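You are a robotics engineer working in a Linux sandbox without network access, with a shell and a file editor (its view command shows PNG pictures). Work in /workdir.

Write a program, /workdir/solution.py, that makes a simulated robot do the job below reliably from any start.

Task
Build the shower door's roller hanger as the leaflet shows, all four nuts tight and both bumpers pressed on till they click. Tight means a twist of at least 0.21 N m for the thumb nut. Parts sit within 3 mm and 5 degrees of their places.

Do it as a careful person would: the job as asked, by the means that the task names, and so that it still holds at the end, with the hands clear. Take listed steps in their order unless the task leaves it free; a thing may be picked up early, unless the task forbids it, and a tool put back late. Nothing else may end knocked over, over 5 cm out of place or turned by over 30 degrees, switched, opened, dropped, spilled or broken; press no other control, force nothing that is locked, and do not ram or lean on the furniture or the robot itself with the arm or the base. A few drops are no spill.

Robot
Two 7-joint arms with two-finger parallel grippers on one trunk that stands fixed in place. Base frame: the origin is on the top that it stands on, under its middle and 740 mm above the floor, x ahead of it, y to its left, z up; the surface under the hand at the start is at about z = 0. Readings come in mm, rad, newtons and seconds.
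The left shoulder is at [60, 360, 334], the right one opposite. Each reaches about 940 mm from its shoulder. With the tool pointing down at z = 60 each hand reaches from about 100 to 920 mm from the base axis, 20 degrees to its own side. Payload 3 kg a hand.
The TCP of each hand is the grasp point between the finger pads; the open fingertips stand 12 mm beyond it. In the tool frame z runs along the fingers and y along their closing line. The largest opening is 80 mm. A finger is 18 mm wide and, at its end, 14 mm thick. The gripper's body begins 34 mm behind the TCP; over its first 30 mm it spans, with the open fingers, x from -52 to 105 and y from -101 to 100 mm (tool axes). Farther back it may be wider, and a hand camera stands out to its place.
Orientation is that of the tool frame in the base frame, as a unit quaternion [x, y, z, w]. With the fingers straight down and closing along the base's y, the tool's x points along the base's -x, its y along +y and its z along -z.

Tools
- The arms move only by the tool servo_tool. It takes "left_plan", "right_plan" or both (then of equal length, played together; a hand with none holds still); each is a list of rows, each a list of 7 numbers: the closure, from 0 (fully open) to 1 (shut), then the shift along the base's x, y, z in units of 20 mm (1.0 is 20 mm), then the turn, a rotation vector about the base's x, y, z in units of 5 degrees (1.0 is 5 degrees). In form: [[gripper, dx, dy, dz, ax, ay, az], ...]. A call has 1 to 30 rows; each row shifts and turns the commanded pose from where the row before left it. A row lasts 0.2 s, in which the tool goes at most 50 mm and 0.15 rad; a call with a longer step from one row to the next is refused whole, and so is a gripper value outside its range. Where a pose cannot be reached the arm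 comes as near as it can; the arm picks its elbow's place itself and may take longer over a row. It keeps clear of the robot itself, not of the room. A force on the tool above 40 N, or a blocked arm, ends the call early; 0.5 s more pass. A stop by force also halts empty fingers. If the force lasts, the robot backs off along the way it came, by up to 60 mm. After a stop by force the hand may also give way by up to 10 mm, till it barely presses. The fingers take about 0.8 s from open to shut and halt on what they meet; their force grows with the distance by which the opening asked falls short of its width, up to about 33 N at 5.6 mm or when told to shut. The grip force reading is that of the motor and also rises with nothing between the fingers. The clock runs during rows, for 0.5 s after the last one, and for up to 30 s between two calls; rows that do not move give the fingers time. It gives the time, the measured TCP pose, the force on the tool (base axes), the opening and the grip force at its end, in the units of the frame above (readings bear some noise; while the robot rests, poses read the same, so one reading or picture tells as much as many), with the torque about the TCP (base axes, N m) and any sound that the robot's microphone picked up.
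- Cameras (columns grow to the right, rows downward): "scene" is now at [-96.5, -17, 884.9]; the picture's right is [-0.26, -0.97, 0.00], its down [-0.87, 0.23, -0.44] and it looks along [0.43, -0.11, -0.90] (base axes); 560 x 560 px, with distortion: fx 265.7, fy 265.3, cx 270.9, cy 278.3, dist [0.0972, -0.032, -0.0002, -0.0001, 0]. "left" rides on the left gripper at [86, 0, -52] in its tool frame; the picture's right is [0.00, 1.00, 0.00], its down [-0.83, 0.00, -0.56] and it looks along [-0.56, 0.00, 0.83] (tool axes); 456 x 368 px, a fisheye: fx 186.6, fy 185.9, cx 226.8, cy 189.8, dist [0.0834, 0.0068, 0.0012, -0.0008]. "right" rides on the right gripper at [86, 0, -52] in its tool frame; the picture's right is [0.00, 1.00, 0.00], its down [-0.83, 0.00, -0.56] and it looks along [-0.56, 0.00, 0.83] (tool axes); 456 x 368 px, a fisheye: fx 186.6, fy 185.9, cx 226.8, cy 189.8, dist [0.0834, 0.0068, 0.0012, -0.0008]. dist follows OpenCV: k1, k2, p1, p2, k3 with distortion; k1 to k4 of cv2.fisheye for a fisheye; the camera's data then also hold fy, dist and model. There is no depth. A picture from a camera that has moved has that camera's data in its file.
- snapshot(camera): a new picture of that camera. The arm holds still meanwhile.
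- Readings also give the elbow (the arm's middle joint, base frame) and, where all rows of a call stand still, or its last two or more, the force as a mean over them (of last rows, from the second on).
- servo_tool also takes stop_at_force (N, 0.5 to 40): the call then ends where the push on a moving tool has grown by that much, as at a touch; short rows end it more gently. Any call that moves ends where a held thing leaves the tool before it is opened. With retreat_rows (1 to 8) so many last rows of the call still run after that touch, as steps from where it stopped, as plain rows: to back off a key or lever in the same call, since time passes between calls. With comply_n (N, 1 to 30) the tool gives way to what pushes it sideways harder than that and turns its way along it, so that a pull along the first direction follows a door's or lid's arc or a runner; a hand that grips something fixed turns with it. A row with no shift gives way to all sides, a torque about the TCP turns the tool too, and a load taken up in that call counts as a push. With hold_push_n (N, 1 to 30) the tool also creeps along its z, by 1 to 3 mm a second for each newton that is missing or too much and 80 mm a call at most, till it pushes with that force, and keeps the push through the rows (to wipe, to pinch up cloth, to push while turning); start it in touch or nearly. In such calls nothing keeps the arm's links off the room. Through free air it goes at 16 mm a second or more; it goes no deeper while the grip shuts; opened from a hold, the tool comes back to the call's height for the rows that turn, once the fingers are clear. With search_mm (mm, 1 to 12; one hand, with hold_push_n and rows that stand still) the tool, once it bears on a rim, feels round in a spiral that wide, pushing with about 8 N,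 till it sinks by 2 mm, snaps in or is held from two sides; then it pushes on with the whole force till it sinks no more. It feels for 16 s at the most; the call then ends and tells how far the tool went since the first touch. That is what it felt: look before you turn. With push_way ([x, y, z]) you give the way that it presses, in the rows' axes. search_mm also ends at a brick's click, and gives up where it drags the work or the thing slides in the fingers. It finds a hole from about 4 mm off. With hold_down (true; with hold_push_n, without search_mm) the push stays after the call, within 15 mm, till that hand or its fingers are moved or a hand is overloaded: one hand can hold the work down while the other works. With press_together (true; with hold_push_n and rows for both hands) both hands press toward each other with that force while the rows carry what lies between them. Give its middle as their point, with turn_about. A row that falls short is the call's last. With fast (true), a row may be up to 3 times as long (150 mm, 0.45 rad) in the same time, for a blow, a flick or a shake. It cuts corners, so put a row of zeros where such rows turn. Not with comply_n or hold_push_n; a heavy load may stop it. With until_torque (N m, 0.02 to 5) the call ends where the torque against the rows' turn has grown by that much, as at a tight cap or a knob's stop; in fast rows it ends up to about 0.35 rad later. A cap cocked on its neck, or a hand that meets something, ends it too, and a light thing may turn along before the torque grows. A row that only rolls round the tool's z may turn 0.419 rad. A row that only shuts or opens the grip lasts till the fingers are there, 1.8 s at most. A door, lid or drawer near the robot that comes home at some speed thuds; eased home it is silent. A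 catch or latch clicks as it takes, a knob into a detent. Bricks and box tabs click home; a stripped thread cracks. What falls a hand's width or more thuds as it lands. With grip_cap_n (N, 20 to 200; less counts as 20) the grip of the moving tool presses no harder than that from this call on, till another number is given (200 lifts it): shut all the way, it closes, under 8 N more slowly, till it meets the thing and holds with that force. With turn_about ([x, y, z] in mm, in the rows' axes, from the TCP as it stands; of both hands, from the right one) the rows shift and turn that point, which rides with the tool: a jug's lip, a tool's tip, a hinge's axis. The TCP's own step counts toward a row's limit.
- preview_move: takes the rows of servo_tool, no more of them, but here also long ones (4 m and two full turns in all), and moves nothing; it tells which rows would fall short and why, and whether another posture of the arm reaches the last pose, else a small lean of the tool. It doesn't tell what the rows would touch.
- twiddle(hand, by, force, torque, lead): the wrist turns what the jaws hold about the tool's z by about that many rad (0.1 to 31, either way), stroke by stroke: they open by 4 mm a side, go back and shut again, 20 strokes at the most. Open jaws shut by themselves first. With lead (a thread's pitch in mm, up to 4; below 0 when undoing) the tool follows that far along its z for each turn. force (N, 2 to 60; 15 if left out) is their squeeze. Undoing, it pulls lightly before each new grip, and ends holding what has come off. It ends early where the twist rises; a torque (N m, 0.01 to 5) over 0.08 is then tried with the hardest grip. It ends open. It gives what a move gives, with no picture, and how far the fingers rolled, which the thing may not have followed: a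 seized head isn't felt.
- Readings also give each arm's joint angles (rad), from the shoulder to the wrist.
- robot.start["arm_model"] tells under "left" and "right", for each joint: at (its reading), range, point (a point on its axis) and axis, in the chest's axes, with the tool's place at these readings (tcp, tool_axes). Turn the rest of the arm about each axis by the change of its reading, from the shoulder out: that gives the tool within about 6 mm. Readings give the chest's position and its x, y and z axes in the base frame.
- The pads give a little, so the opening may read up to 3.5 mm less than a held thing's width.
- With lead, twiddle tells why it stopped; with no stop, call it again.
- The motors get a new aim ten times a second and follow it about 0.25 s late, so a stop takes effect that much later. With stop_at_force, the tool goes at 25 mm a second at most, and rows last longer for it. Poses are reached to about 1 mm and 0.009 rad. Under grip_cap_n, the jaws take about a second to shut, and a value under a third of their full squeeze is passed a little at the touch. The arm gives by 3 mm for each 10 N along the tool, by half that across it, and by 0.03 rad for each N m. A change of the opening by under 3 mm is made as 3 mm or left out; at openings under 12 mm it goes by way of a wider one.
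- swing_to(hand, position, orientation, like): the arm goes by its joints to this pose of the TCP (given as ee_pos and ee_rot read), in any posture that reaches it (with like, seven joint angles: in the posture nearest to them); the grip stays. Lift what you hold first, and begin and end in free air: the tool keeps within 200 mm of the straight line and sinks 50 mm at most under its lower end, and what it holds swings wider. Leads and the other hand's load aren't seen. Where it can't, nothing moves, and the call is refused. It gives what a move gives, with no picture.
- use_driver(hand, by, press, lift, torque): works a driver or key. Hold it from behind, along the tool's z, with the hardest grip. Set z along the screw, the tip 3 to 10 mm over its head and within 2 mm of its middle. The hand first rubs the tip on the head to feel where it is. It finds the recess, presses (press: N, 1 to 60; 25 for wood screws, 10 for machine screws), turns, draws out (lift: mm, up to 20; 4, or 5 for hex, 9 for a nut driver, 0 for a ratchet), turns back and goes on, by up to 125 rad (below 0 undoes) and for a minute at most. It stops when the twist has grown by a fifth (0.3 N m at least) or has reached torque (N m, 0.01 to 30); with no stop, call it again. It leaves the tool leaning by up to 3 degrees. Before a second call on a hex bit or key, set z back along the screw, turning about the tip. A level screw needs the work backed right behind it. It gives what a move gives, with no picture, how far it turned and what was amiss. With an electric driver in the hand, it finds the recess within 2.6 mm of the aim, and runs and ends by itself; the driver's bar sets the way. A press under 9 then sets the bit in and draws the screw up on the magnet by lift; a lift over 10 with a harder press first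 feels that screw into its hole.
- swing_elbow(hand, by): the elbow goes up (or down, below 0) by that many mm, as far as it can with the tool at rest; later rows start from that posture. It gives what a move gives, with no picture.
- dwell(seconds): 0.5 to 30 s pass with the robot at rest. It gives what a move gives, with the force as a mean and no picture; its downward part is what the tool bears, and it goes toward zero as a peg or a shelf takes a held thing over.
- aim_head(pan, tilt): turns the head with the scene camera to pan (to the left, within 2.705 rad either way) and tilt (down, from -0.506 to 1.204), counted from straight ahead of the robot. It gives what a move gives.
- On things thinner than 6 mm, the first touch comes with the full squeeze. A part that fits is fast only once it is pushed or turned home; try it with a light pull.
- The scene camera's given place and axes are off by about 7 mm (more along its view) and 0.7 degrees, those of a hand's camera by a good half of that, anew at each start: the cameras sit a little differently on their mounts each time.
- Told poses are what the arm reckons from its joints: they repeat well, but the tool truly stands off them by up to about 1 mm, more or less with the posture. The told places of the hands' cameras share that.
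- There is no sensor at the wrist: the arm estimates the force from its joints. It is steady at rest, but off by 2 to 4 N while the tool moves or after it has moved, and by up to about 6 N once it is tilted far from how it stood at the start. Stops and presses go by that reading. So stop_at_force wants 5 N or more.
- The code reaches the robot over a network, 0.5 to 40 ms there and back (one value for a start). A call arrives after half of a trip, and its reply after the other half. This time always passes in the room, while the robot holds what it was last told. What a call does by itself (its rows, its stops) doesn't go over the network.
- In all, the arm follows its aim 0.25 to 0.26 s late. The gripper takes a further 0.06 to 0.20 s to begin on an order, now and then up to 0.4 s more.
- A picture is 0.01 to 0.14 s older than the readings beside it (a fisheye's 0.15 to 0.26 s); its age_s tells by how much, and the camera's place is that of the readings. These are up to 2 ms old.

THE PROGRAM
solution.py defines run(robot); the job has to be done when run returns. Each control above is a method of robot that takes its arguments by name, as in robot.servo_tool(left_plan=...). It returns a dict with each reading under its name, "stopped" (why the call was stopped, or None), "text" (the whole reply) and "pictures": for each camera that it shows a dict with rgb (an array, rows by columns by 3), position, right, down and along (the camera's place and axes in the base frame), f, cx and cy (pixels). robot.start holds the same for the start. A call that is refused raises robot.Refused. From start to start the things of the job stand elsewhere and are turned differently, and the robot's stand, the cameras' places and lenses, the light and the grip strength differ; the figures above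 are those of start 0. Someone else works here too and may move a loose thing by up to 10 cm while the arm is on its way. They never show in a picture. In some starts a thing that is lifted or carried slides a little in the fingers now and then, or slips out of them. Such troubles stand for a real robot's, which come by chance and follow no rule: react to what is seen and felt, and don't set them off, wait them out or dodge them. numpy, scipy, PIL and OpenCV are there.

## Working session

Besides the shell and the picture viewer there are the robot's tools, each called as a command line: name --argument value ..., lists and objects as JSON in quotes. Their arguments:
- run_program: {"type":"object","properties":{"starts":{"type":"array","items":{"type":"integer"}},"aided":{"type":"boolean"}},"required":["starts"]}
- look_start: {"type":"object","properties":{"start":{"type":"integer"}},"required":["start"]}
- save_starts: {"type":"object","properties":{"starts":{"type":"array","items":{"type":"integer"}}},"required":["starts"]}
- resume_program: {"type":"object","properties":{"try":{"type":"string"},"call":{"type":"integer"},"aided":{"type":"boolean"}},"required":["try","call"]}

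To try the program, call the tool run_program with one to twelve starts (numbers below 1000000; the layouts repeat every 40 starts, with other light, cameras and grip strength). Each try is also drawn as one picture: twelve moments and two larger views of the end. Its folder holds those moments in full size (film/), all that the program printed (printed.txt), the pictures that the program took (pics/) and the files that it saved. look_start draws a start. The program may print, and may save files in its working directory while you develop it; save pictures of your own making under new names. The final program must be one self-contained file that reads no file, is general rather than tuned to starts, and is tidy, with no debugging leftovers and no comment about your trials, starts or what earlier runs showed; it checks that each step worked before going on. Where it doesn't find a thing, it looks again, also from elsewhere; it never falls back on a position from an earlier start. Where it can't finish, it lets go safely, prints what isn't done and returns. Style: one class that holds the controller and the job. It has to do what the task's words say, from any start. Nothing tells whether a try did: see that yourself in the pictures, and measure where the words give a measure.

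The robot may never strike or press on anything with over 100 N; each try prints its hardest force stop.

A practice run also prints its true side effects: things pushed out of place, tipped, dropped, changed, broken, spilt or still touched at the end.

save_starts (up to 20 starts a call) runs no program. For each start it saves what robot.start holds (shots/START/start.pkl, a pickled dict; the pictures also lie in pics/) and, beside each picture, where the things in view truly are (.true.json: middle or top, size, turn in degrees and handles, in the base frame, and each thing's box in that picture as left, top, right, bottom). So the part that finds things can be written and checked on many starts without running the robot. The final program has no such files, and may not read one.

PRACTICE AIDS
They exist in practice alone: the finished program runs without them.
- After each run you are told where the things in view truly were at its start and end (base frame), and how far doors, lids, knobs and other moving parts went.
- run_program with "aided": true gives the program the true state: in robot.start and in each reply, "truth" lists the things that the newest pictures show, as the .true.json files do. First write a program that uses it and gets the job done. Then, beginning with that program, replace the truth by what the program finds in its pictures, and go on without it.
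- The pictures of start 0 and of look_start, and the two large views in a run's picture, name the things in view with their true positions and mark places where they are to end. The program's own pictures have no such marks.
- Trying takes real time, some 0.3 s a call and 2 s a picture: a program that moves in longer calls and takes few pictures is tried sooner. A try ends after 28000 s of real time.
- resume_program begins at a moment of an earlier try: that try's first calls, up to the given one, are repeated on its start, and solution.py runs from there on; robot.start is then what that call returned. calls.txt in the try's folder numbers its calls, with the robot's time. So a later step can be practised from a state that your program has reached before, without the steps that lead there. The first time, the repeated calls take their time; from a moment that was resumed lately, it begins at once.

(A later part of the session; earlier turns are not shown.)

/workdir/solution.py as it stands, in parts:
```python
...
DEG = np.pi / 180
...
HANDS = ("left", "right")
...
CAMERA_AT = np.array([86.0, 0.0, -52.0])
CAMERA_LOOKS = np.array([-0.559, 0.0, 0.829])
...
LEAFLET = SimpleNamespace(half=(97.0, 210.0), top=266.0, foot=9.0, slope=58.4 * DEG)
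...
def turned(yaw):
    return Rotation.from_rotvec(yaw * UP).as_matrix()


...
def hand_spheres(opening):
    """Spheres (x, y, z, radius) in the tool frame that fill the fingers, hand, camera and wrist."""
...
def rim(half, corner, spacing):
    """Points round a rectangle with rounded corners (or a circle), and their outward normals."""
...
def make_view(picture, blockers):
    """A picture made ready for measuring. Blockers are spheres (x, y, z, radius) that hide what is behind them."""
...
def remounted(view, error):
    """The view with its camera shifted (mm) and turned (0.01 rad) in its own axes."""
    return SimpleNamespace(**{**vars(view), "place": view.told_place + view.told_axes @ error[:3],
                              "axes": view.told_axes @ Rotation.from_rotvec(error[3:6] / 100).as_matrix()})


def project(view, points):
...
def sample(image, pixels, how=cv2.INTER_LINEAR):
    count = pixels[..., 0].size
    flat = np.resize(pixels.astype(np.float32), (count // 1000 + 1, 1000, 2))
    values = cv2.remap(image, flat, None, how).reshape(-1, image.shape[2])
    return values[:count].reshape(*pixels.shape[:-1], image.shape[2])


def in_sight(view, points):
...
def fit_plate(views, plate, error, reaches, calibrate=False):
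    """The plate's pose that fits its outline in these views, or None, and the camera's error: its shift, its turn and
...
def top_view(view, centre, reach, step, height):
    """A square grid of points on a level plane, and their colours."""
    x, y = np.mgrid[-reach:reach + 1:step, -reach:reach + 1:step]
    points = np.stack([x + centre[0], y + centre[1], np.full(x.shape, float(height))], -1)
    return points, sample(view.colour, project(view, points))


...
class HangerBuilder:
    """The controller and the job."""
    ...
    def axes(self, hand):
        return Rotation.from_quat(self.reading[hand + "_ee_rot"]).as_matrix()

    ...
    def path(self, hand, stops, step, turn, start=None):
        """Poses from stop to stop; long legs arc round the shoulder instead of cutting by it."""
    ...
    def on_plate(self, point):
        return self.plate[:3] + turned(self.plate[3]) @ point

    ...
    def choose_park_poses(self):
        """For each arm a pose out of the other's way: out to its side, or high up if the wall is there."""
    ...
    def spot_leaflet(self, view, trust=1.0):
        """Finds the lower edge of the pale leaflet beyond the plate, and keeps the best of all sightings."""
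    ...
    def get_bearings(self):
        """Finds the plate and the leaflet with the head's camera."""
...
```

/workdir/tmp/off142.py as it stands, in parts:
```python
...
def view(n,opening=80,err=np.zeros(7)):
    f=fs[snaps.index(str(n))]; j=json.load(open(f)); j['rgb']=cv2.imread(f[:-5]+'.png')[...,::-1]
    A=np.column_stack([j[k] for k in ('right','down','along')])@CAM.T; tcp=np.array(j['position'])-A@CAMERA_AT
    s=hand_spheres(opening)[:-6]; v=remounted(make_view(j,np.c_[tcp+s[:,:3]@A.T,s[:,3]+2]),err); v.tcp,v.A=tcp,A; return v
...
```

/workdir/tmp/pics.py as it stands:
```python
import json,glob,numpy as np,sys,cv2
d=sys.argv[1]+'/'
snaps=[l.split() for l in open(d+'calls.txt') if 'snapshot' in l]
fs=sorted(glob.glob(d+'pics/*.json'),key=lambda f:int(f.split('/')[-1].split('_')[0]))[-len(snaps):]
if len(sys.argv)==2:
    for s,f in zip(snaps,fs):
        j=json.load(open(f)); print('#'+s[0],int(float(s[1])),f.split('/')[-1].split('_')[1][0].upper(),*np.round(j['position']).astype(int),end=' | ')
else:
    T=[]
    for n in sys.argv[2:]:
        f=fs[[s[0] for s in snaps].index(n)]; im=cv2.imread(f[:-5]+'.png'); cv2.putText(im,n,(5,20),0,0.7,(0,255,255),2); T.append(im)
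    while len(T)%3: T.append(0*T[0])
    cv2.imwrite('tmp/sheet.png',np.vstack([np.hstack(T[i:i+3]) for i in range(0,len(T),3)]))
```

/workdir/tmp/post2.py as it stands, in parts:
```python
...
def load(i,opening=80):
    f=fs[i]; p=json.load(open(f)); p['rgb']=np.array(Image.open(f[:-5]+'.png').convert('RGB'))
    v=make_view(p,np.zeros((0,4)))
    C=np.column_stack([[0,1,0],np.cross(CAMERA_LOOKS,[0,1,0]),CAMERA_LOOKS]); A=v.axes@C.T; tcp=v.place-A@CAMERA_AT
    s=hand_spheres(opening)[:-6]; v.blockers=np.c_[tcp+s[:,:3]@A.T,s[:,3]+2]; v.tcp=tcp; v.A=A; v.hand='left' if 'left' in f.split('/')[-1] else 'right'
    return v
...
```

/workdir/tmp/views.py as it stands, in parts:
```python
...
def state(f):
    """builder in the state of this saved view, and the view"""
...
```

```bash
cd /workdir; python3 - <<'E'
import json,glob
j=json.load(open('shots/3/pics/000_scene.true.json'))
for t in j['things']: print({k:v for k,v in t.items() if k!='box'})
E
cat src/z_debug.py; cat src/a2_vision.py | sed -n 1,110p
```

```text
{'name': 'gasket strip', 'centre': [344.0, -148.0, 14.0], 'size': [140.0, 32.0, 4.0], 'yaw': -118.0, 'tilt': 0, 'foot_top_z': [12.0, 16.0]}
{'name': 'clamp bar', 'centre': [406.0, -181.0, 15.0], 'size': [140.0, 32.0, 6.0], 'yaw': -118.0, 'tilt': 0, 'foot_top_z': [12.0, 18.0]}
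{'name': 'axle bush', 'centre': [383.0, 274.0, 10.0], 'size': [22.0, 22.0, 20.0], 'yaw': 143.0, 'tilt': 0, 'foot_top_z': [0.0, 20.0]}
{'name': 'door roller', 'centre': [75.0, 85.0, 8.0], 'size': [50.0, 50.0, 16.0], 'yaw': 134.0, 'tilt': 0, 'foot_top_z': [0.0, 16.0]}
{'name': 'thick washer', 'centre': [264.0, 388.0, 21.0], 'size': [27.0, 27.0, 5.0], 'yaw': -58.0, 'tilt': 0, 'foot_top_z': [18.0, 23.0]}
{'name': 'pane sleeve', 'centre': [413.0, 498.0, 5.0], 'size': [18.0, 18.0, 10.0], 'yaw': -76.0, 'tilt': 0, 'foot_top_z': [0.0, 10.0]}
{'name': 'axle bush', 'centre': [170.0, 136.0, 10.0], 'size': [22.0, 22.0, 20.0], 'yaw': -73.0, 'tilt': 0, 'foot_top_z': [0.0, 20.0]}
{'name': 'door roller', 'centre': [317.0, 573.0, 8.0], 'size': [50.0, 50.0, 16.0], 'yaw': 54.0, 'tilt': 0, 'foot_top_z': [0.0, 16.0]}
{'name': 'thick washer', 'centre': [295.0, 337.0, 21.0], 'size': [27.0, 27.0, 5.0], 'yaw': -58.0, 'tilt': 0, 'foot_top_z': [18.0, 23.0]}
{'name': 'pane sleeve', 'centre': [202.0, 248.0, 5.0], 'size': [18.0, 18.0, 10.0], 'yaw': 145.0, 'tilt': 0, 'foot_top_z': [0.0, 10.0]}
{'name': 'thumb nut', 'centre': [254.0, -90.0, 6.0], 'size': [28.0, 28.0, 12.0], 'yaw': -7.0, 'tilt': 0, 'foot_top_z': [0.0, 12.0]}
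{'name': 'thumb nut', 'centre': [156.0, 29.0, 6.0], 'size': [28.0, 28.0, 12.0], 'yaw': -71.0, 'tilt': 0, 'foot_top_z': [0.0, 12.0]}
{'name': 'end bumper', 'centre': [449.0, -77.0, 9.0], 'size': [18.0, 18.0, 22.0], 'yaw': -94.0, 'tilt': 93, 'foot_top_z': [-1.0, 19.0]}
{'name': 'thumb nut', 'centre': [261.0, -242.0, 6.0], 'size': [28.0, 28.0, 12.0], 'yaw': 71.0, 'tilt': 0, 'foot_top_z': [0.0, 12.0]}
{'name': 'thumb nut', 'centre': [396.0, 50.0, 6.0], 'size': [28.0, 28.0, 12.0], 'yaw': -119.0, 'tilt': 0, 'foot_top_z': [0.0, 12.0]}
{'name': 'end bumper', 'centre': [120.0, -68.0, 9.0], 'size': [18.0, 18.0, 22.0], 'yaw': -96.0, 'tilt': 93, 'foot_top_z': [-1.0, 19.0]}


import pickle,time,traceback,sys
np.set_printoptions(suppress=True,linewidth=200,precision=2)
NAMES={'axle bush':'bush','door roller':'roller','thick washer':'washer','thumb nut':'nut','pane sleeve':'sleeve','end bumper':'bumper','gasket strip':'gasket','clamp bar':'clamp bar'}
CAP=2600; DROP=0
class Spy:
    def __init__(s,robot,log): s.r=robot; s.start=robot.start; s.Refused=robot.Refused; s.log=log; s.n=0; s.prev=0; s.last=None; s.t=0
    def __getattr__(s,name):
        def f(**k):
            s.n+=1
            if s.t>CAP: raise TimeoutError('cap')
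            try: r=getattr(s.r,name)(**k)
            except s.Refused as e: s.log('REFUSED',name,str(e)[:200]); raise
            s.t=r.get('t',s.t)
            if name=='preview_move':
                s.prev+=1
                if 'fall short' in r['text']: s.log('  preview',list(k)[0][:5],r['text'][:170].replace('\n',' '))
            elif name=='snapshot': s.last=r
            else:
                if name[:5]=='swing': s.log(name,k['hand'],r[k['hand']+'_elbow'],r['stopped'])
                if r.get('stopped') and not('until_torque' in k or 'stop_at_force' in k and 'as was asked' in r['stopped']): s.log('STOPPED',name,r['stopped'][:100],'t',r['t'],*([r[h+k] for h in HANDS for k in ('_ee_pos','_wrist_force','_elbow')] if name!='twiddle' else []))
                if 'heard' in r['text']: s.log('SOUND',[l for l in r['text'].split('\n') if 'heard' in l])
            return r
        return f
class Debug(HangerBuilder):
    def __init__(s,robot):
        s.f=open('log.txt','w'); s.k=0; s.dropped=set(); s.recent=[]; s.rng=np.random.default_rng(int(abs(sum(robot.start['left_ee_pos'])*10+robot.start['pictures']['scene']['f']*1000))); super().__init__(Spy(robot,s.note))
    def note(s,*w):
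        print('%.0f #%d'%(s.reading['t'],s.robot.n),*[round(float(x),2) if isinstance(x,(float,np.floating)) else x for x in w],file=s.f,flush=True)
    def look(s,c):
        v=super().look(c); r=s.robot.last; s.k+=1; who=sys._getframe(1).f_code.co_name; v.k=s.k; v.truth=r.get('truth') or []; s.recent=s.recent[-2:]+[v]
        flat=lambda t:None if t is None else {k:(x.name if k=='kind' else x) for k,x in vars(t).items()}
        pickle.dump(dict(pictures={c:r['pictures'][c]},truth=v.truth,reading={k:x for k,x in s.reading.items() if k.startswith(c) or k=='t'},err=s.camera_error[c],table=v.table,plate=s.plate,leaflet=s.leaflet,held=flat(s.held),done=len(s.done),who=who,astray=set(s.astray),stands=s.stands,things=[flat(t) for t in s.things]),open('v%03d_%s.pkl'%(s.k,who),'wb'))
        if s.held and v.truth:
            C=s.carried(); T=[t for t in v.truth if NAMES.get(t['name'])==C.kind.name]
            if T: t=min(T,key=lambda t:np.linalg.norm(t['centre']-C.place)); s.note('  v%d'%s.k,who,'in hand: truth-belief (tool)',(t['centre']-C.place)@s.axes(c),'tilt',t['tilt'])
        return v
    def update_map(s,v):
        t0=time.process_time(); super().update_map(v)
        s.note('  v%d map'%v.k,v.place.round(),' '.join('%s%d'%(k.name[:3],len(s.loose(k))) for k in KINDS),'cpu',time.process_time()-t0)
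    def calibrate(s,h): super().calibrate(h); s.note('cal',h,s.camera_error[h],s.plate)
    def seize(s,h,t,p):
        s.note('seize',h,t.kind.name,t.place,'axis',t.axes[:,2],'score',getattr(t,'score',0),'yaw/lean',p[3:]/DEG,'askew'*t.askew)
        try: super().seize(h,t,p)
        finally: s.note('  width',s.opening(h),s.held and s.held.place,s.pose(h)[2]-p[2])
    def drag(s,h,t,a,b): s.note('drag',h,t.kind.name,a,b); super().drag(h,t,a,b)
    def choose_hands(s,seat): super().choose_hands(seat); (len(s.seat_hands)<2 or s.seat_lean) and s.note('  hands',s.seat_hands,s.seat_lean/DEG)
    def face_seat(s,seat,hands):
        r=super().face_seat(seat,hands)
        if DROP and s.held and seat.name not in s.dropped and s.rng.random()<(0.5 if seat.kind is BUSH else 1):
            s.dropped.add(seat.name); h=s.held.hand; kind=s.held.kind
            for _ in range(6):
                t=s.seated(seat).place+s.rng.normal(size=3)*12 if s.rng.random()<0.35 else s.on_plate([s.rng.uniform(-58,58),s.rng.uniform(-120,120)*(0.6 if kind.length else 1),0])
                p=s.pose(h); p[:2]=t[:2]; p[3]+=s.rng.normal()*0.25
                if s.travel(h,[p],s.opening(h),False): break
            s.note('TESTDROP',kind.name,(s.pose(h)[:3]-s.plate[:3])@turned(s.plate[3])); s.release(20); s.call('dwell',seconds=1); s.lose(kind,s.pose(h)[:3]); raise Mishap('test drop')
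        return r
    def inspect(s,kind,centre,*a):
        k0=s.k; super().inspect(kind,centre,*a); seen=[]
        for v in s.recent[-(s.k-k0):] if s.k>k0 else []:
            for t in v.truth:
                c=np.array(t['centre'])
                if NAMES.get(t['name'])!=kind.name or np.linalg.norm((c-centre)[:2])>200 or any(np.linalg.norm(c-x)<4 for x in seen) or any(np.linalg.norm(s.seated(d).place-c)<5 for d in s.done if d.kind is kind): continue
                seen.append(c); n=min(s.loose(kind),key=lambda x:np.linalg.norm(x.place-c),default=None); e=999 if n is None else np.linalg.norm(n.place-c)
                s.note('INSPECT v%d-%d'%(k0+1,s.k),kind.name,'true on plate',((c-s.plate*[1,1,0,0]@np.eye(4)[:,:3])@turned(s.plate[3])).round(),'tilt',t['tilt'],'err',e,n is not None and ('askew' if n.askew else 'plain','%.0f'%np.degrees(np.arccos(np.clip(n.axes[2,2],-1,1))),round(float(n.score),2)))
                if e>6 and s.k-k0>1 and DROP and s.missing(kind):
                    f=fit_freely(s.recent[-(s.k-k0):],kind,c+s.rng.normal(size=(20000,3)),Rotation.random(20000).as_matrix(),np.array([s.plate_prism()]),s.rng)
                    s.note('  INJECT',f.place-c,f.axes[:,2],f.score); s.things=[x for x in s.things if not s.overlap(x,f)]+[f]
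    def set_down(s): s.note('set_down'); super().set_down()
    def mount(s,seat):
        s.note('=====',seat.name)
        try: super().mount(seat)
        except Mishap as e: s.note('MISHAP',e); raise
def run(robot):
    global print
    b=Debug(robot)
    if DROP:
        import builtins
        print=lambda *w,**k: None if 'test drop' in str(w[0]) else builtins.print(*w,**k)
    try: b.build()
    except TimeoutError: print('CAP at',SEATS[len(b.done)].name)
    except Exception: print(traceback.format_exc()[-600:]); b.note(traceback.format_exc())
    print('t',b.reading['t'],'calls',b.robot.n,'previews',b.robot.prev,'looks',b.k,'cpu',round(time.process_time()))
# ---------------------------------------------------------------------- pictures

def make_view(picture, blockers):
    """A picture made ready for measuring. Blockers are spheres (x, y, z, radius) that hide what is behind them."""
    axes = Rotation.from_matrix(np.column_stack([picture[key] for key in ("right", "down", "along")])).as_matrix()
    log = np.log(cv2.GaussianBlur(np.asarray(picture["rgb"], np.float32), (0, 0), 0.7) + 8)
    colour = log @ np.float32([[1 / 3, 1, 1], [1 / 3, 0, -1], [1 / 3, -1, 0]])
    gx, gy = (cv2.Sobel(colour, cv2.CV_32F, *order) / 8 for order in ((1, 0), (0, 1)))
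    strongest = cv2.dilate((gx * gx + gy * gy).sum(-1), np.ones((3, 3), np.uint8))
    edges = np.dstack([(gx * gx - gy * gy).sum(-1), 2 * (gx * gy).sum(-1)]) / (strongest[..., None] + 0.03 ** 2)
    place = np.array(picture["position"], float)
    return SimpleNamespace(told_place=place, told_axes=axes, place=place, axes=axes, blockers=blockers,
                           fisheye=picture.get("model") == "fisheye", dist=np.array(picture.get("dist", np.zeros(5))),
                           focus=np.array([picture["f"], picture.get("fy", picture["f"])]),
                           middle=np.array([picture["cx"], picture["cy"]]), colour=colour, edges=edges)


def remounted(view, error):
    """The view with its camera shifted (mm) and turned (0.01 rad) in its own axes."""
    return SimpleNamespace(**{**vars(view), "place": view.told_place + view.told_axes @ error[:3],
                              "axes": view.told_axes @ Rotation.from_rotvec(error[3:6] / 100).as_matrix()})


def project(view, points):
    x, y, z = np.moveaxis((np.asarray(points, float) - view.place) @ view.axes, -1, 0)
    k = view.dist
    if view.fisheye:
        radius = np.maximum(np.hypot(x, y), 1e-9)
        angle = np.arctan2(radius, z)
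        scale = angle * np.polyval([*k[3::-1], 1], angle ** 2) / radius
        u, v = x * scale, y * scale
    else:
        x, y = x / np.maximum(z, 1), y / np.maximum(z, 1)
        square = x * x + y * y
        scale = np.polyval([k[4], k[1], k[0], 1], np.minimum(square, 2.5))
        u = x * scale + 2 * k[2] * x * y + k[3] * (square + 2 * x * x)
        v = y * scale + 2 * k[3] * x * y + k[2] * (square + 2 * y * y)
    return np.stack([u, v], -1) * view.focus + view.middle


def sample(image, pixels, how=cv2.INTER_LINEAR):
    count = pixels[..., 0].size
    flat = np.resize(pixels.astype(np.float32), (count // 1000 + 1, 1000, 2))
    values = cv2.remap(image, flat, None, how).reshape(-1, image.shape[2])
    return values[:count].reshape(*pixels.shape[:-1], image.shape[2])


def in_sight(view, points):
    pixels, size = project(view, points), np.array(view.colour.shape[1::-1])
    framed = np.all((pixels > 5) & (pixels < size - 6), -1)
    if view.fisheye:
        framed &= np.linalg.norm(pixels - size / 2, axis=-1) < size[0] / 2 - 12
    rays, centres = points - view.place, view.blockers[:, :3] - view.place
    along = unit(rays) @ centres.T
    struck = (np.sum(centres ** 2, -1) - along ** 2 < view.blockers[:, 3] ** 2) & (along > 0)
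    return framed & ~np.any(struck & (along < np.linalg.norm(rays, axis=-1, keepdims=True)), -1)


def contour(kind, places, axes, eye):
    """For each place of such a part: points on its edges, their directions and which of them face the eye.
    The axes are the same for all places, or one set for each."""
    local_eye = (eye - places)[:, None] @ axes
    to_eye = local_eye - kind.points
    facing = (kind.ends * unit(to_eye)[..., 2] > 0.2) | (np.sum(kind.sides * to_eye, -1) > 0)
    flanks = unit(np.cross(local_eye, UP)) * kind.flanks[:, :1] + UP * kind.flanks[:, 1:]
    points = np.concatenate([np.broadcast_to(kind.points, to_eye.shape), flanks], 1)
    tangents = np.vstack([kind.tangents, np.tile(UP, (len(kind.flanks), 1))])
    from_side = np.abs(unit(local_eye)[..., 2]) < 0.9
    return (places[:, None] + points @ axes.swapaxes(-1, -2), tangents @ axes.swapaxes(-1, -2),
            np.hstack([facing, np.repeat(from_side, len(kind.flanks), 1)]))


def edge_match(view, kind, places, axes):
    """From 0 to 1: how well the picture's edges follow those of such a part, at each of these places."""
    points, tangents, facing = contour(kind, places, axes, view.place)
    pixels = project(view, points)
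    u, v = np.moveaxis(unit(project(view, points + 0.2 * tangents) - pixels), -1, 0)
    agreement = np.sum(sample(view.edges, pixels) * np.stack([v * v - u * u, -2 * u * v], -1), -1)
    return np.sum(agreement * facing, 1) / facing.sum(1)


def plate_outline(plate, eye):
    """The outline of the plate (x, y, z, yaw) as the eye sees it, and its outward normals."""
    points, normals = (rows @ turned(plate[3]).T for rows in rim(PLATE.half, PLATE.corner, 5))
    near = np.sum((eye - points - plate[:3]) * normals, 1) > 0
    return points + plate[:3] + UP * np.where(near, PLATE.under, PLATE.top)[:, None], normals


def dark_borders(view, points, outward, reach):
    """Near each point: the pixel where dark turns light outward, the border's normal and whether there is one."""
    pixels = project(view, points)
    normals = unit(project(view, points + 0.2 * np.cross(UP, outward)) - pixels)[:, ::-1] * [1, -1]
    normals *= np.sign(np.sum((project(view, points + 0.2 * outward) - pixels) * normals, -1, keepdims=True))
    steps = np.arange(-reach - 0.75, reach + 0.76, 0.25)
    light = sample(view.colour, pixels[:, None] + steps[:, None] * normals[:, None], cv2.INTER_CUBIC)[..., 0]
    light = np.exp(light - light.max(1, keepdims=True))
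    rise = light[:, 4:] - light[:, :-4]
    best = rise[:, 1:-1].argmax(1) + 1
    before, peak, after = (rise[np.arange(len(best)), best + step] for step in (-1, 0, 1))
    offset = steps[2:-2][best] + 0.125 * np.clip((after - before) / np.maximum(2 * peak - before - after, 1e-6), -2, 2)
    found = (peak >= np.maximum(np.maximum(before, after), 0.08)) & (light.min(1) < 0.6) & in_sight(view, points)
    return pixels + offset[:, None] * normals, normals, found


def fit_plate(views, plate, error, reaches, calibrate=False):
    """The plate's pose that fits its outline in these views, or None, and the camera's error: its shift, its turn and
    how far its blur moves a border. The error is fitted too if asked for."""
    first = np.r_[plate[:2], 0, plate[3], error]
    spread = np.r_[50, 50, 0.01 if calibrate else 0.5, 1, [3, 3, 8, 0.7, 0.7, 0.7, 0.5] if calibrate else [1e-3] * 7]
```

```bash
cd /workdir; cat > tmp/replay203.py <<'E'
import sys,json,glob,pickle,numpy as np
sys.path.insert(0,'/workdir')
from solution import *
from PIL import Image
np.set_printoptions(suppress=True,precision=2,linewidth=200)
d=sys.argv[1]+'/'; lay=sys.argv[2]
st=pickle.load(open(f'shots/{lay}/start.pkl','rb'))
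class R: 
    start=st
    Refused=RuntimeError
def pic(f):
    p=json.load(open(f)); p['rgb']=np.array(Image.open(f[:-5]+'.png').convert('RGB')); return p
st['pictures']['scene']=pic(d+'pics/000_scene.json')
b=HangerBuilder(R); b.get_bearings(); print('plate',b.plate,'leaflet',b.leaflet,b.leaflet_score)
b.choose_park_poses(); print(b.park_poses)
snaps=[l.split() for l in open(d+'calls.txt') if 'snapshot' in l]
fs=sorted(glob.glob(d+'pics/*.json'),key=lambda f:int(f.split('/')[-1].split('_')[0]))[-len(snaps):]
def load(i,opening=80):
    f=fs[i]; p=pic(f)
    v=make_view(p,np.zeros((0,4)))
    C=np.column_stack([[0,1,0],np.cross(CAMERA_LOOKS,[0,1,0]),CAMERA_LOOKS]); A=v.axes@C.T; tcp=v.place-A@CAMERA_AT
    s=hand_spheres(opening)[:-6]; v.blockers=np.c_[tcp+s[:,:3]@A.T,s[:,3]+2]; v.tcp=tcp; v.A=A; v.hand='left' if 'left' in f.split('/')[-1] else 'right'
    return v
V=[load(i) for i in range(3)]
border = b.plate[:3] + rim((96, 160), 40, 6)[0] @ turned(b.plate[3]).T
table=np.median(np.vstack([sample(view.colour, project(view, border))[in_sight(view, border)] for view in V]), 0)
b.plate,err=fit_plate(V,b.plate,np.zeros(7),(20,12,6,3,2),True); print(b.plate,err)
for i in range(3,10):
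    v=load(i)
    if v.hand!='left': break
    v=remounted(v,err); v.table=table
    points, colours = top_view(v, b.on_plate([220, 0, 0]), 400, 4, LEAFLET.foot)
    b.spot_leaflet(v); print(snaps[i][0],b.leaflet,b.leaflet_score)
pickle.dump((b.plate,b.leaflet,b.to_wall),open('tmp/state.pkl','wb'))
E
python3 tmp/replay203.py runs/038_start203 3; python3 - <<'E'
import json
for c in ('left','right'):
  j=json.load(open(f'/workdir/shots/3/pics/000_{c}.true.json'))
  print([ (t['name'],t['centre'],t['yaw']) for t in j['things'] if 'leaf' in t['name'] or 'plate' in t['name']])
E
```

```text
plate [272. 112.   0.   0.] leaflet [508.    64.    -0.05] 0.5841446
{'left': array([ 60.  , 840.1 , 300.  ,   1.57,   0.  ]), 'right': array([  60.  , -839.9 ,  300.  ,   -1.57,    0.  ])}
[280.04 100.16  -0.     0.01] [-0.36 -1.09  4.93  0.19 -0.07 -1.73 -0.14]
20 [508.    64.    -0.05] 0.5841446
24 [508.    64.    -0.05] 0.5841446
28 [508.    64.    -0.05] 0.5841446
32 [748.03 293.67   0.03] 0.6660637
37 [748.03 293.67   0.03] 0.6660637
42 [748.03 293.67   0.03] 0.6660637
47 [748.03 293.67   0.03] 0.6660637
[]
[]
```

```bash
cd /workdir; cat > tmp/leafstat.py <<'E'
import sys,json,glob,pickle,numpy as np
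sys.path.insert(0,'/workdir')
from solution import *
from PIL import Image
np.set_printoptions(suppress=True,precision=2,linewidth=200)
def pic(f):
    p=json.load(open(f)); p['rgb']=np.array(Image.open(f[:-5]+'.png').convert('RGB')); return p
def load(f,opening=80):
    p=pic(f)
    v=make_view(p,np.zeros((0,4)))
    C=np.column_stack([[0,1,0],np.cross(CAMERA_LOOKS,[0,1,0]),CAMERA_LOOKS]); A=v.axes@C.T; tcp=v.place-A@CAMERA_AT
    s=hand_spheres(opening)[:-6]; v.blockers=np.c_[tcp+s[:,:3]@A.T,s[:,3]+2]; v.tcp=tcp; v.A=A; v.hand='left' if 'left' in f.split('/')[-1] else 'right'
    return v
for d in sys.argv[1:]:
    d+='/'; n=int(d.split('start')[1][:-1]); lay=n%40
    st=pickle.load(open(f'shots/{lay}/start.pkl','rb'))
    class R: 
        start=st
        Refused=RuntimeError
    st['pictures']['scene']=pic(d+'pics/000_scene.json')
    b=HangerBuilder(R)
    try: b.get_bearings()
    except Exception as e: print(n,'no bearings',e); continue
    first=b.leaflet.copy(); rel=(np.r_[first[:2],0]-b.plate[:3])@turned(b.plate[3])
    out=[n,lay,'rel',rel[:2].round(),round((first[2]-b.plate[3])/DEG),'%.2f'%(b.leaflet_score/0.7),'|']
    snaps=[l.split() for l in open(d+'calls.txt') if 'snapshot' in l]
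    fs=sorted(glob.glob(d+'pics/*.json'),key=lambda f:int(f.split('/')[-1].split('_')[0]))[-len(snaps):]
    for h in HANDS:
        F=[f for f in fs[:30] if h in f.split('/')[-1]]
        if len(F)<4: continue
        V=[load(f) for f in F[:3]]
        border = b.plate[:3] + rim((96, 160), 40, 6)[0] @ turned(b.plate[3]).T
        table=np.median(np.vstack([sample(view.colour, project(view, border))[in_sight(view, border)] for view in V]), 0)
        for f in F[3:]:
            v=load(f); v.table=table
            if abs(v.place[2]-261)>6: continue
            b.leaflet,b.leaflet_score=None,-9; b.spot_leaflet(v)
            if b.leaflet_score>0.5:
                e=(np.r_[b.leaflet[:2]-first[:2],0])@turned(first[2])
                out.append('%.2f(%d,%d,%d)'%(b.leaflet_score,e[0],e[1],(b.leaflet[2]-first[2])/DEG))
    print(*out,flush=True)
E
ls -d runs/035_* runs/037_* runs/038_* > tmp/rl.txt; (timeout 400 python3 tmp/leafstat.py $(sed -n 1~2p tmp/rl.txt) > tmp/l1.txt 2>&1 &  timeout 400 python3 tmp/leafstat.py $(sed -n 2~2p tmp/rl.txt) > tmp/l2.txt 2>&1; wait); cat tmp/l1.txt tmp/l2.txt
```

```text
145 25 rel [220. -52.] -6 0.81 | 0.74(7,4,-1) 0.53(207,323,7) 0.70(27,43,-1)
150 30 rel [244.  16.] -3 0.81 | 0.66(-2,-20,1) 0.63(-6,47,1) 0.77(-4,3,1)
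152 32 rel [220.  56.] -4 0.82 | 0.75(-1,-28,0) 0.55(-3,-12,0) 0.75(3,8,0)
162 2 rel [192.  76.] 2 0.85 | 0.60(-4,-27,0) 0.63(0,-11,0) 0.78(-4,-7,1) 0.51(264,-283,-6)
166 6 rel [200. -80.] 3 0.82 | 0.73(12,3,-1) 0.61(286,265,-3) 0.71(13,35,0)
169 9 rel [232.  16.] -2 0.85 | 0.67(25,-47,0) 0.81(12,-7,0)
155 35 rel [244.  24.] -2 0.79 | 0.71(-15,-20,0) 0.69(-18,-40,0) 0.72(-16,27,0)
157 37 rel [224.  24.] 2 0.84 | 0.66(12,3,-1) 0.69(15,-8,-1) 0.76(15,-4,-1)
159 39 rel [232. 128.] -3 0.79 | 0.61(-19,-9,0) 0.56(-11,-12,0) 0.70(-15,0,0) 0.74(-23,-13,0)
161 1 rel [244.  60.] -2 0.76 | 0.62(-19,-8,0) 0.50(-19,-8,0) 0.71(-19,-20,0) 0.78(-15,-8,0)
174 14 rel [224. -20.] 4 0.81 | 0.77(4,-48,0) 0.75(-3,4,0)
194 34 rel [244.   0.] 0 0.80 | 0.67(8,-32,0) 0.68(8,0,0) 0.81(-4,-4,0)
201 1 rel [244.  56.] -2 0.82 | 0.65(-20,3,0) 0.51(-28,7,0) 0.72(-19,-4,0) 0.81(-24,3,0)
207 7 rel [232.   4.] 2 0.81 | 0.68(3,-20,-1) 0.65(-3,0,-1) 0.81(-7,8,-1)
212 12 rel [220. -16.] 2 0.82 | 0.71(3,-32,1) 0.71(3,0,0)
215 15 rel [232.   0.] 0 0.81 | 0.78(0,-8,0) 0.66(16,24,0)
220 20 rel [192.  72.] 9 0.78 | 0.77(4,3,-1) 0.51(291,79,-6) 0.60(13,-18,-1)
238 38 rel [240.  28.] 0 0.77 | 0.67(-24,44,-1) 0.50(-12,32,0) 0.58(-16,16,0)
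147 27 rel [236. 108.] 0 0.82 | 0.68(-4,-40,0) 0.68(-4,-48,0) 0.77(-4,-8,0) 0.57(220,-320,-1)
151 31 rel [248.  16.] 2 0.82 | 0.73(-16,-3,0) 0.71(-20,-3,0) 0.71(-27,36,0)
153 33 rel [208.  64.] -6 0.81 | 0.58(-19,-46,0) 0.57(-18,-14,0) 0.78(-19,-10,0)
164 4 rel [200.  48.] -2 0.82 | 0.63(0,-19,-1) 0.57(-7,-16,0) 0.68(1,-39,0) 0.73(-11,-20,0)
168 8 rel [ 224. -104.] -2 0.84 | 0.62(-7,0,0) 0.64(225,265,3) 0.71(0,27,0) 0.76(-3,-8,0)
182 22 rel [206.  54.] 2 0.83 | 0.64(-11,-5,0) 0.76(-5,0,0)
156 36 rel [244.  20.] -2 0.72 | 0.71(-27,-4,0) 0.60(-24,7,0) 0.70(-20,23,0)
158 38 rel [232.  32.] 0 0.83 | 0.77(8,0,-1) 0.58(4,-16,0)
160 0 rel [236.  68.] -3 0.81 | 0.73(-9,-52,1) 0.70(-10,-24,1) 0.72(-7,-8,0)
163 3 rel [232. -48.] -3 0.85 | 0.61(-4,3,-1) 0.51(3,92,0) 0.65(215,251,4) 0.72(4,-11,0)
186 26 rel [228. -20.] -6 0.76 | 0.75(-8,7,0) 0.63(-4,3,0) 0.53(4,-79,0) 0.68(-2,27,0)
222 22 rel [209.  57.] 2 0.81 | 0.57(-14,-2,0) 0.55(-40,-21,11) 0.77(0,-16,0)
203 3 rel [236. -48.] -3 0.83 | 0.58(8,-3,-3) 0.52(4,72,-1) 0.66(227,252,4)
210 10 rel [228.  68.] 2 0.82 | 0.58(0,-27,1) 0.56(0,-11,0) 0.74(11,-8,1) 0.59(232,-294,-1)
213 13 rel [204. 132.] 2 0.82 | 0.69(0,-15,-1) 0.71(3,-32,-1) 0.73(3,-20,-1) 0.66(246,-354,-3)
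217 17 rel [216.  20.] 3 0.84 | 0.79(-3,8,-1) 0.56(0,11,-1) 0.72(10,47,-1)
226 26 rel [228. -20.] -4 0.80 | 0.78(-20,6,-1) 0.68(-19,-5,-1) 0.56(-25,-86,-1) 0.71(-13,18,-1)
262 22 rel [206.  59.] 3 0.82 | 0.54(-3,-8,-1) 0.74(5,-11,-1)
```

```bash
cd /workdir; cat runs/038_start226/printed.txt | head -30; python3 tmp/pics.py runs/038_start226 | tr '|' '\n' | tail -50 | tr '\n' '|'; python3 tmp/pics.py runs/038_start226 415 430 434 438 450 456 463 467
```

```text
Trouble: the bush slipped out of the fingers.
Trouble: the gasket slipped out of the fingers.
Trouble: the fingers did not close on the gasket.
Trouble: the fingers did not close on the gasket.
Trouble: the fingers did not close on the gasket.
Trouble: the fingers did not close on the gasket.
Trouble: the fingers did not close on the gasket.
Trouble: the fingers did not close on the gasket.
Trouble: the fingers did not close on the gasket.
Trouble: the fingers did not close on the gasket.
Trouble: the fingers did not close on the gasket.
Trouble: the fingers did not close on the gasket.
Trouble: the fingers did not close on the gasket.
Trouble: the fingers did not close on the gasket.
Trouble: the fingers did not close on the gasket.
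Giving up: a step failed again and again. Not done: gasket (clamp studs), left sleeve (clamp studs), right sleeve (clamp studs), clamp bar (clamp studs), left nut (clamp studs), right nut (clamp studs), left bumper, right bumper.
 #327 470 L 355 41 115 | #338 485 L 268 -318 142 | #408 609 L 435 -350 142 | #415 625 R 392 -497 142 | #430 642 R 569 -536 190 | #434 646 R 448 -467 190 | #438 650 R 450 -605 191 | #450 684 R 392 41 148 | #456 691 R 414 40 147 | #463 707 L 353 38 110 | #467 710 L 365 72 191 | #471 714 L 446 -39 189 | #475 718 L 504 86 192 | #490 751 L 391 -26 191 | #494 756 L 518 31 191 | #498 760 L 407 113 190 | #512 793 L 368 3 191 | #516 796 L 507 -3 190 | #520 800 L 442 118 190 | #534 832 L 519 40 190 | #538 836 L 399 108 190 | #542 839 L 399 -29 191 | #556 870 L 519 48 191 | #560 875 L 390 103 191 | #564 879 L 408 -34 190 | #577 911 L 496 -16 191 | #581 915 L 459 118 190 | #585 919 L 362 18 190 | #603 965 R 511 74 190 | #607 968 R 372 82 190 | #611 972 R 434 -40 190 | #622 1003 R 520 42 190 | #626 1007 R 397 107 191 | #630 1010 R 403 -31 190 | #643 1044 R 456 -38 190 | #647 1048 R 501 92 191 | #651 1052 R 366 65 191 | #665 1086 R 486 105 190 | #669 1090 R 361 46 191 | #673 1093 R 473 -33 190 | #687 1127 R 368 75 190 | #691 1131 R 445 -40 191 | #695 1134 R 507 83 190 | #706 1167 R 445 -40 191 | #710 1170 R 507 83 190 | #714 1174 R 370 76 190 | #728 1213 R 520 44 190 | #732 1216 R 397 107 190 | #736 1220 R 403 -32 191 | 
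```

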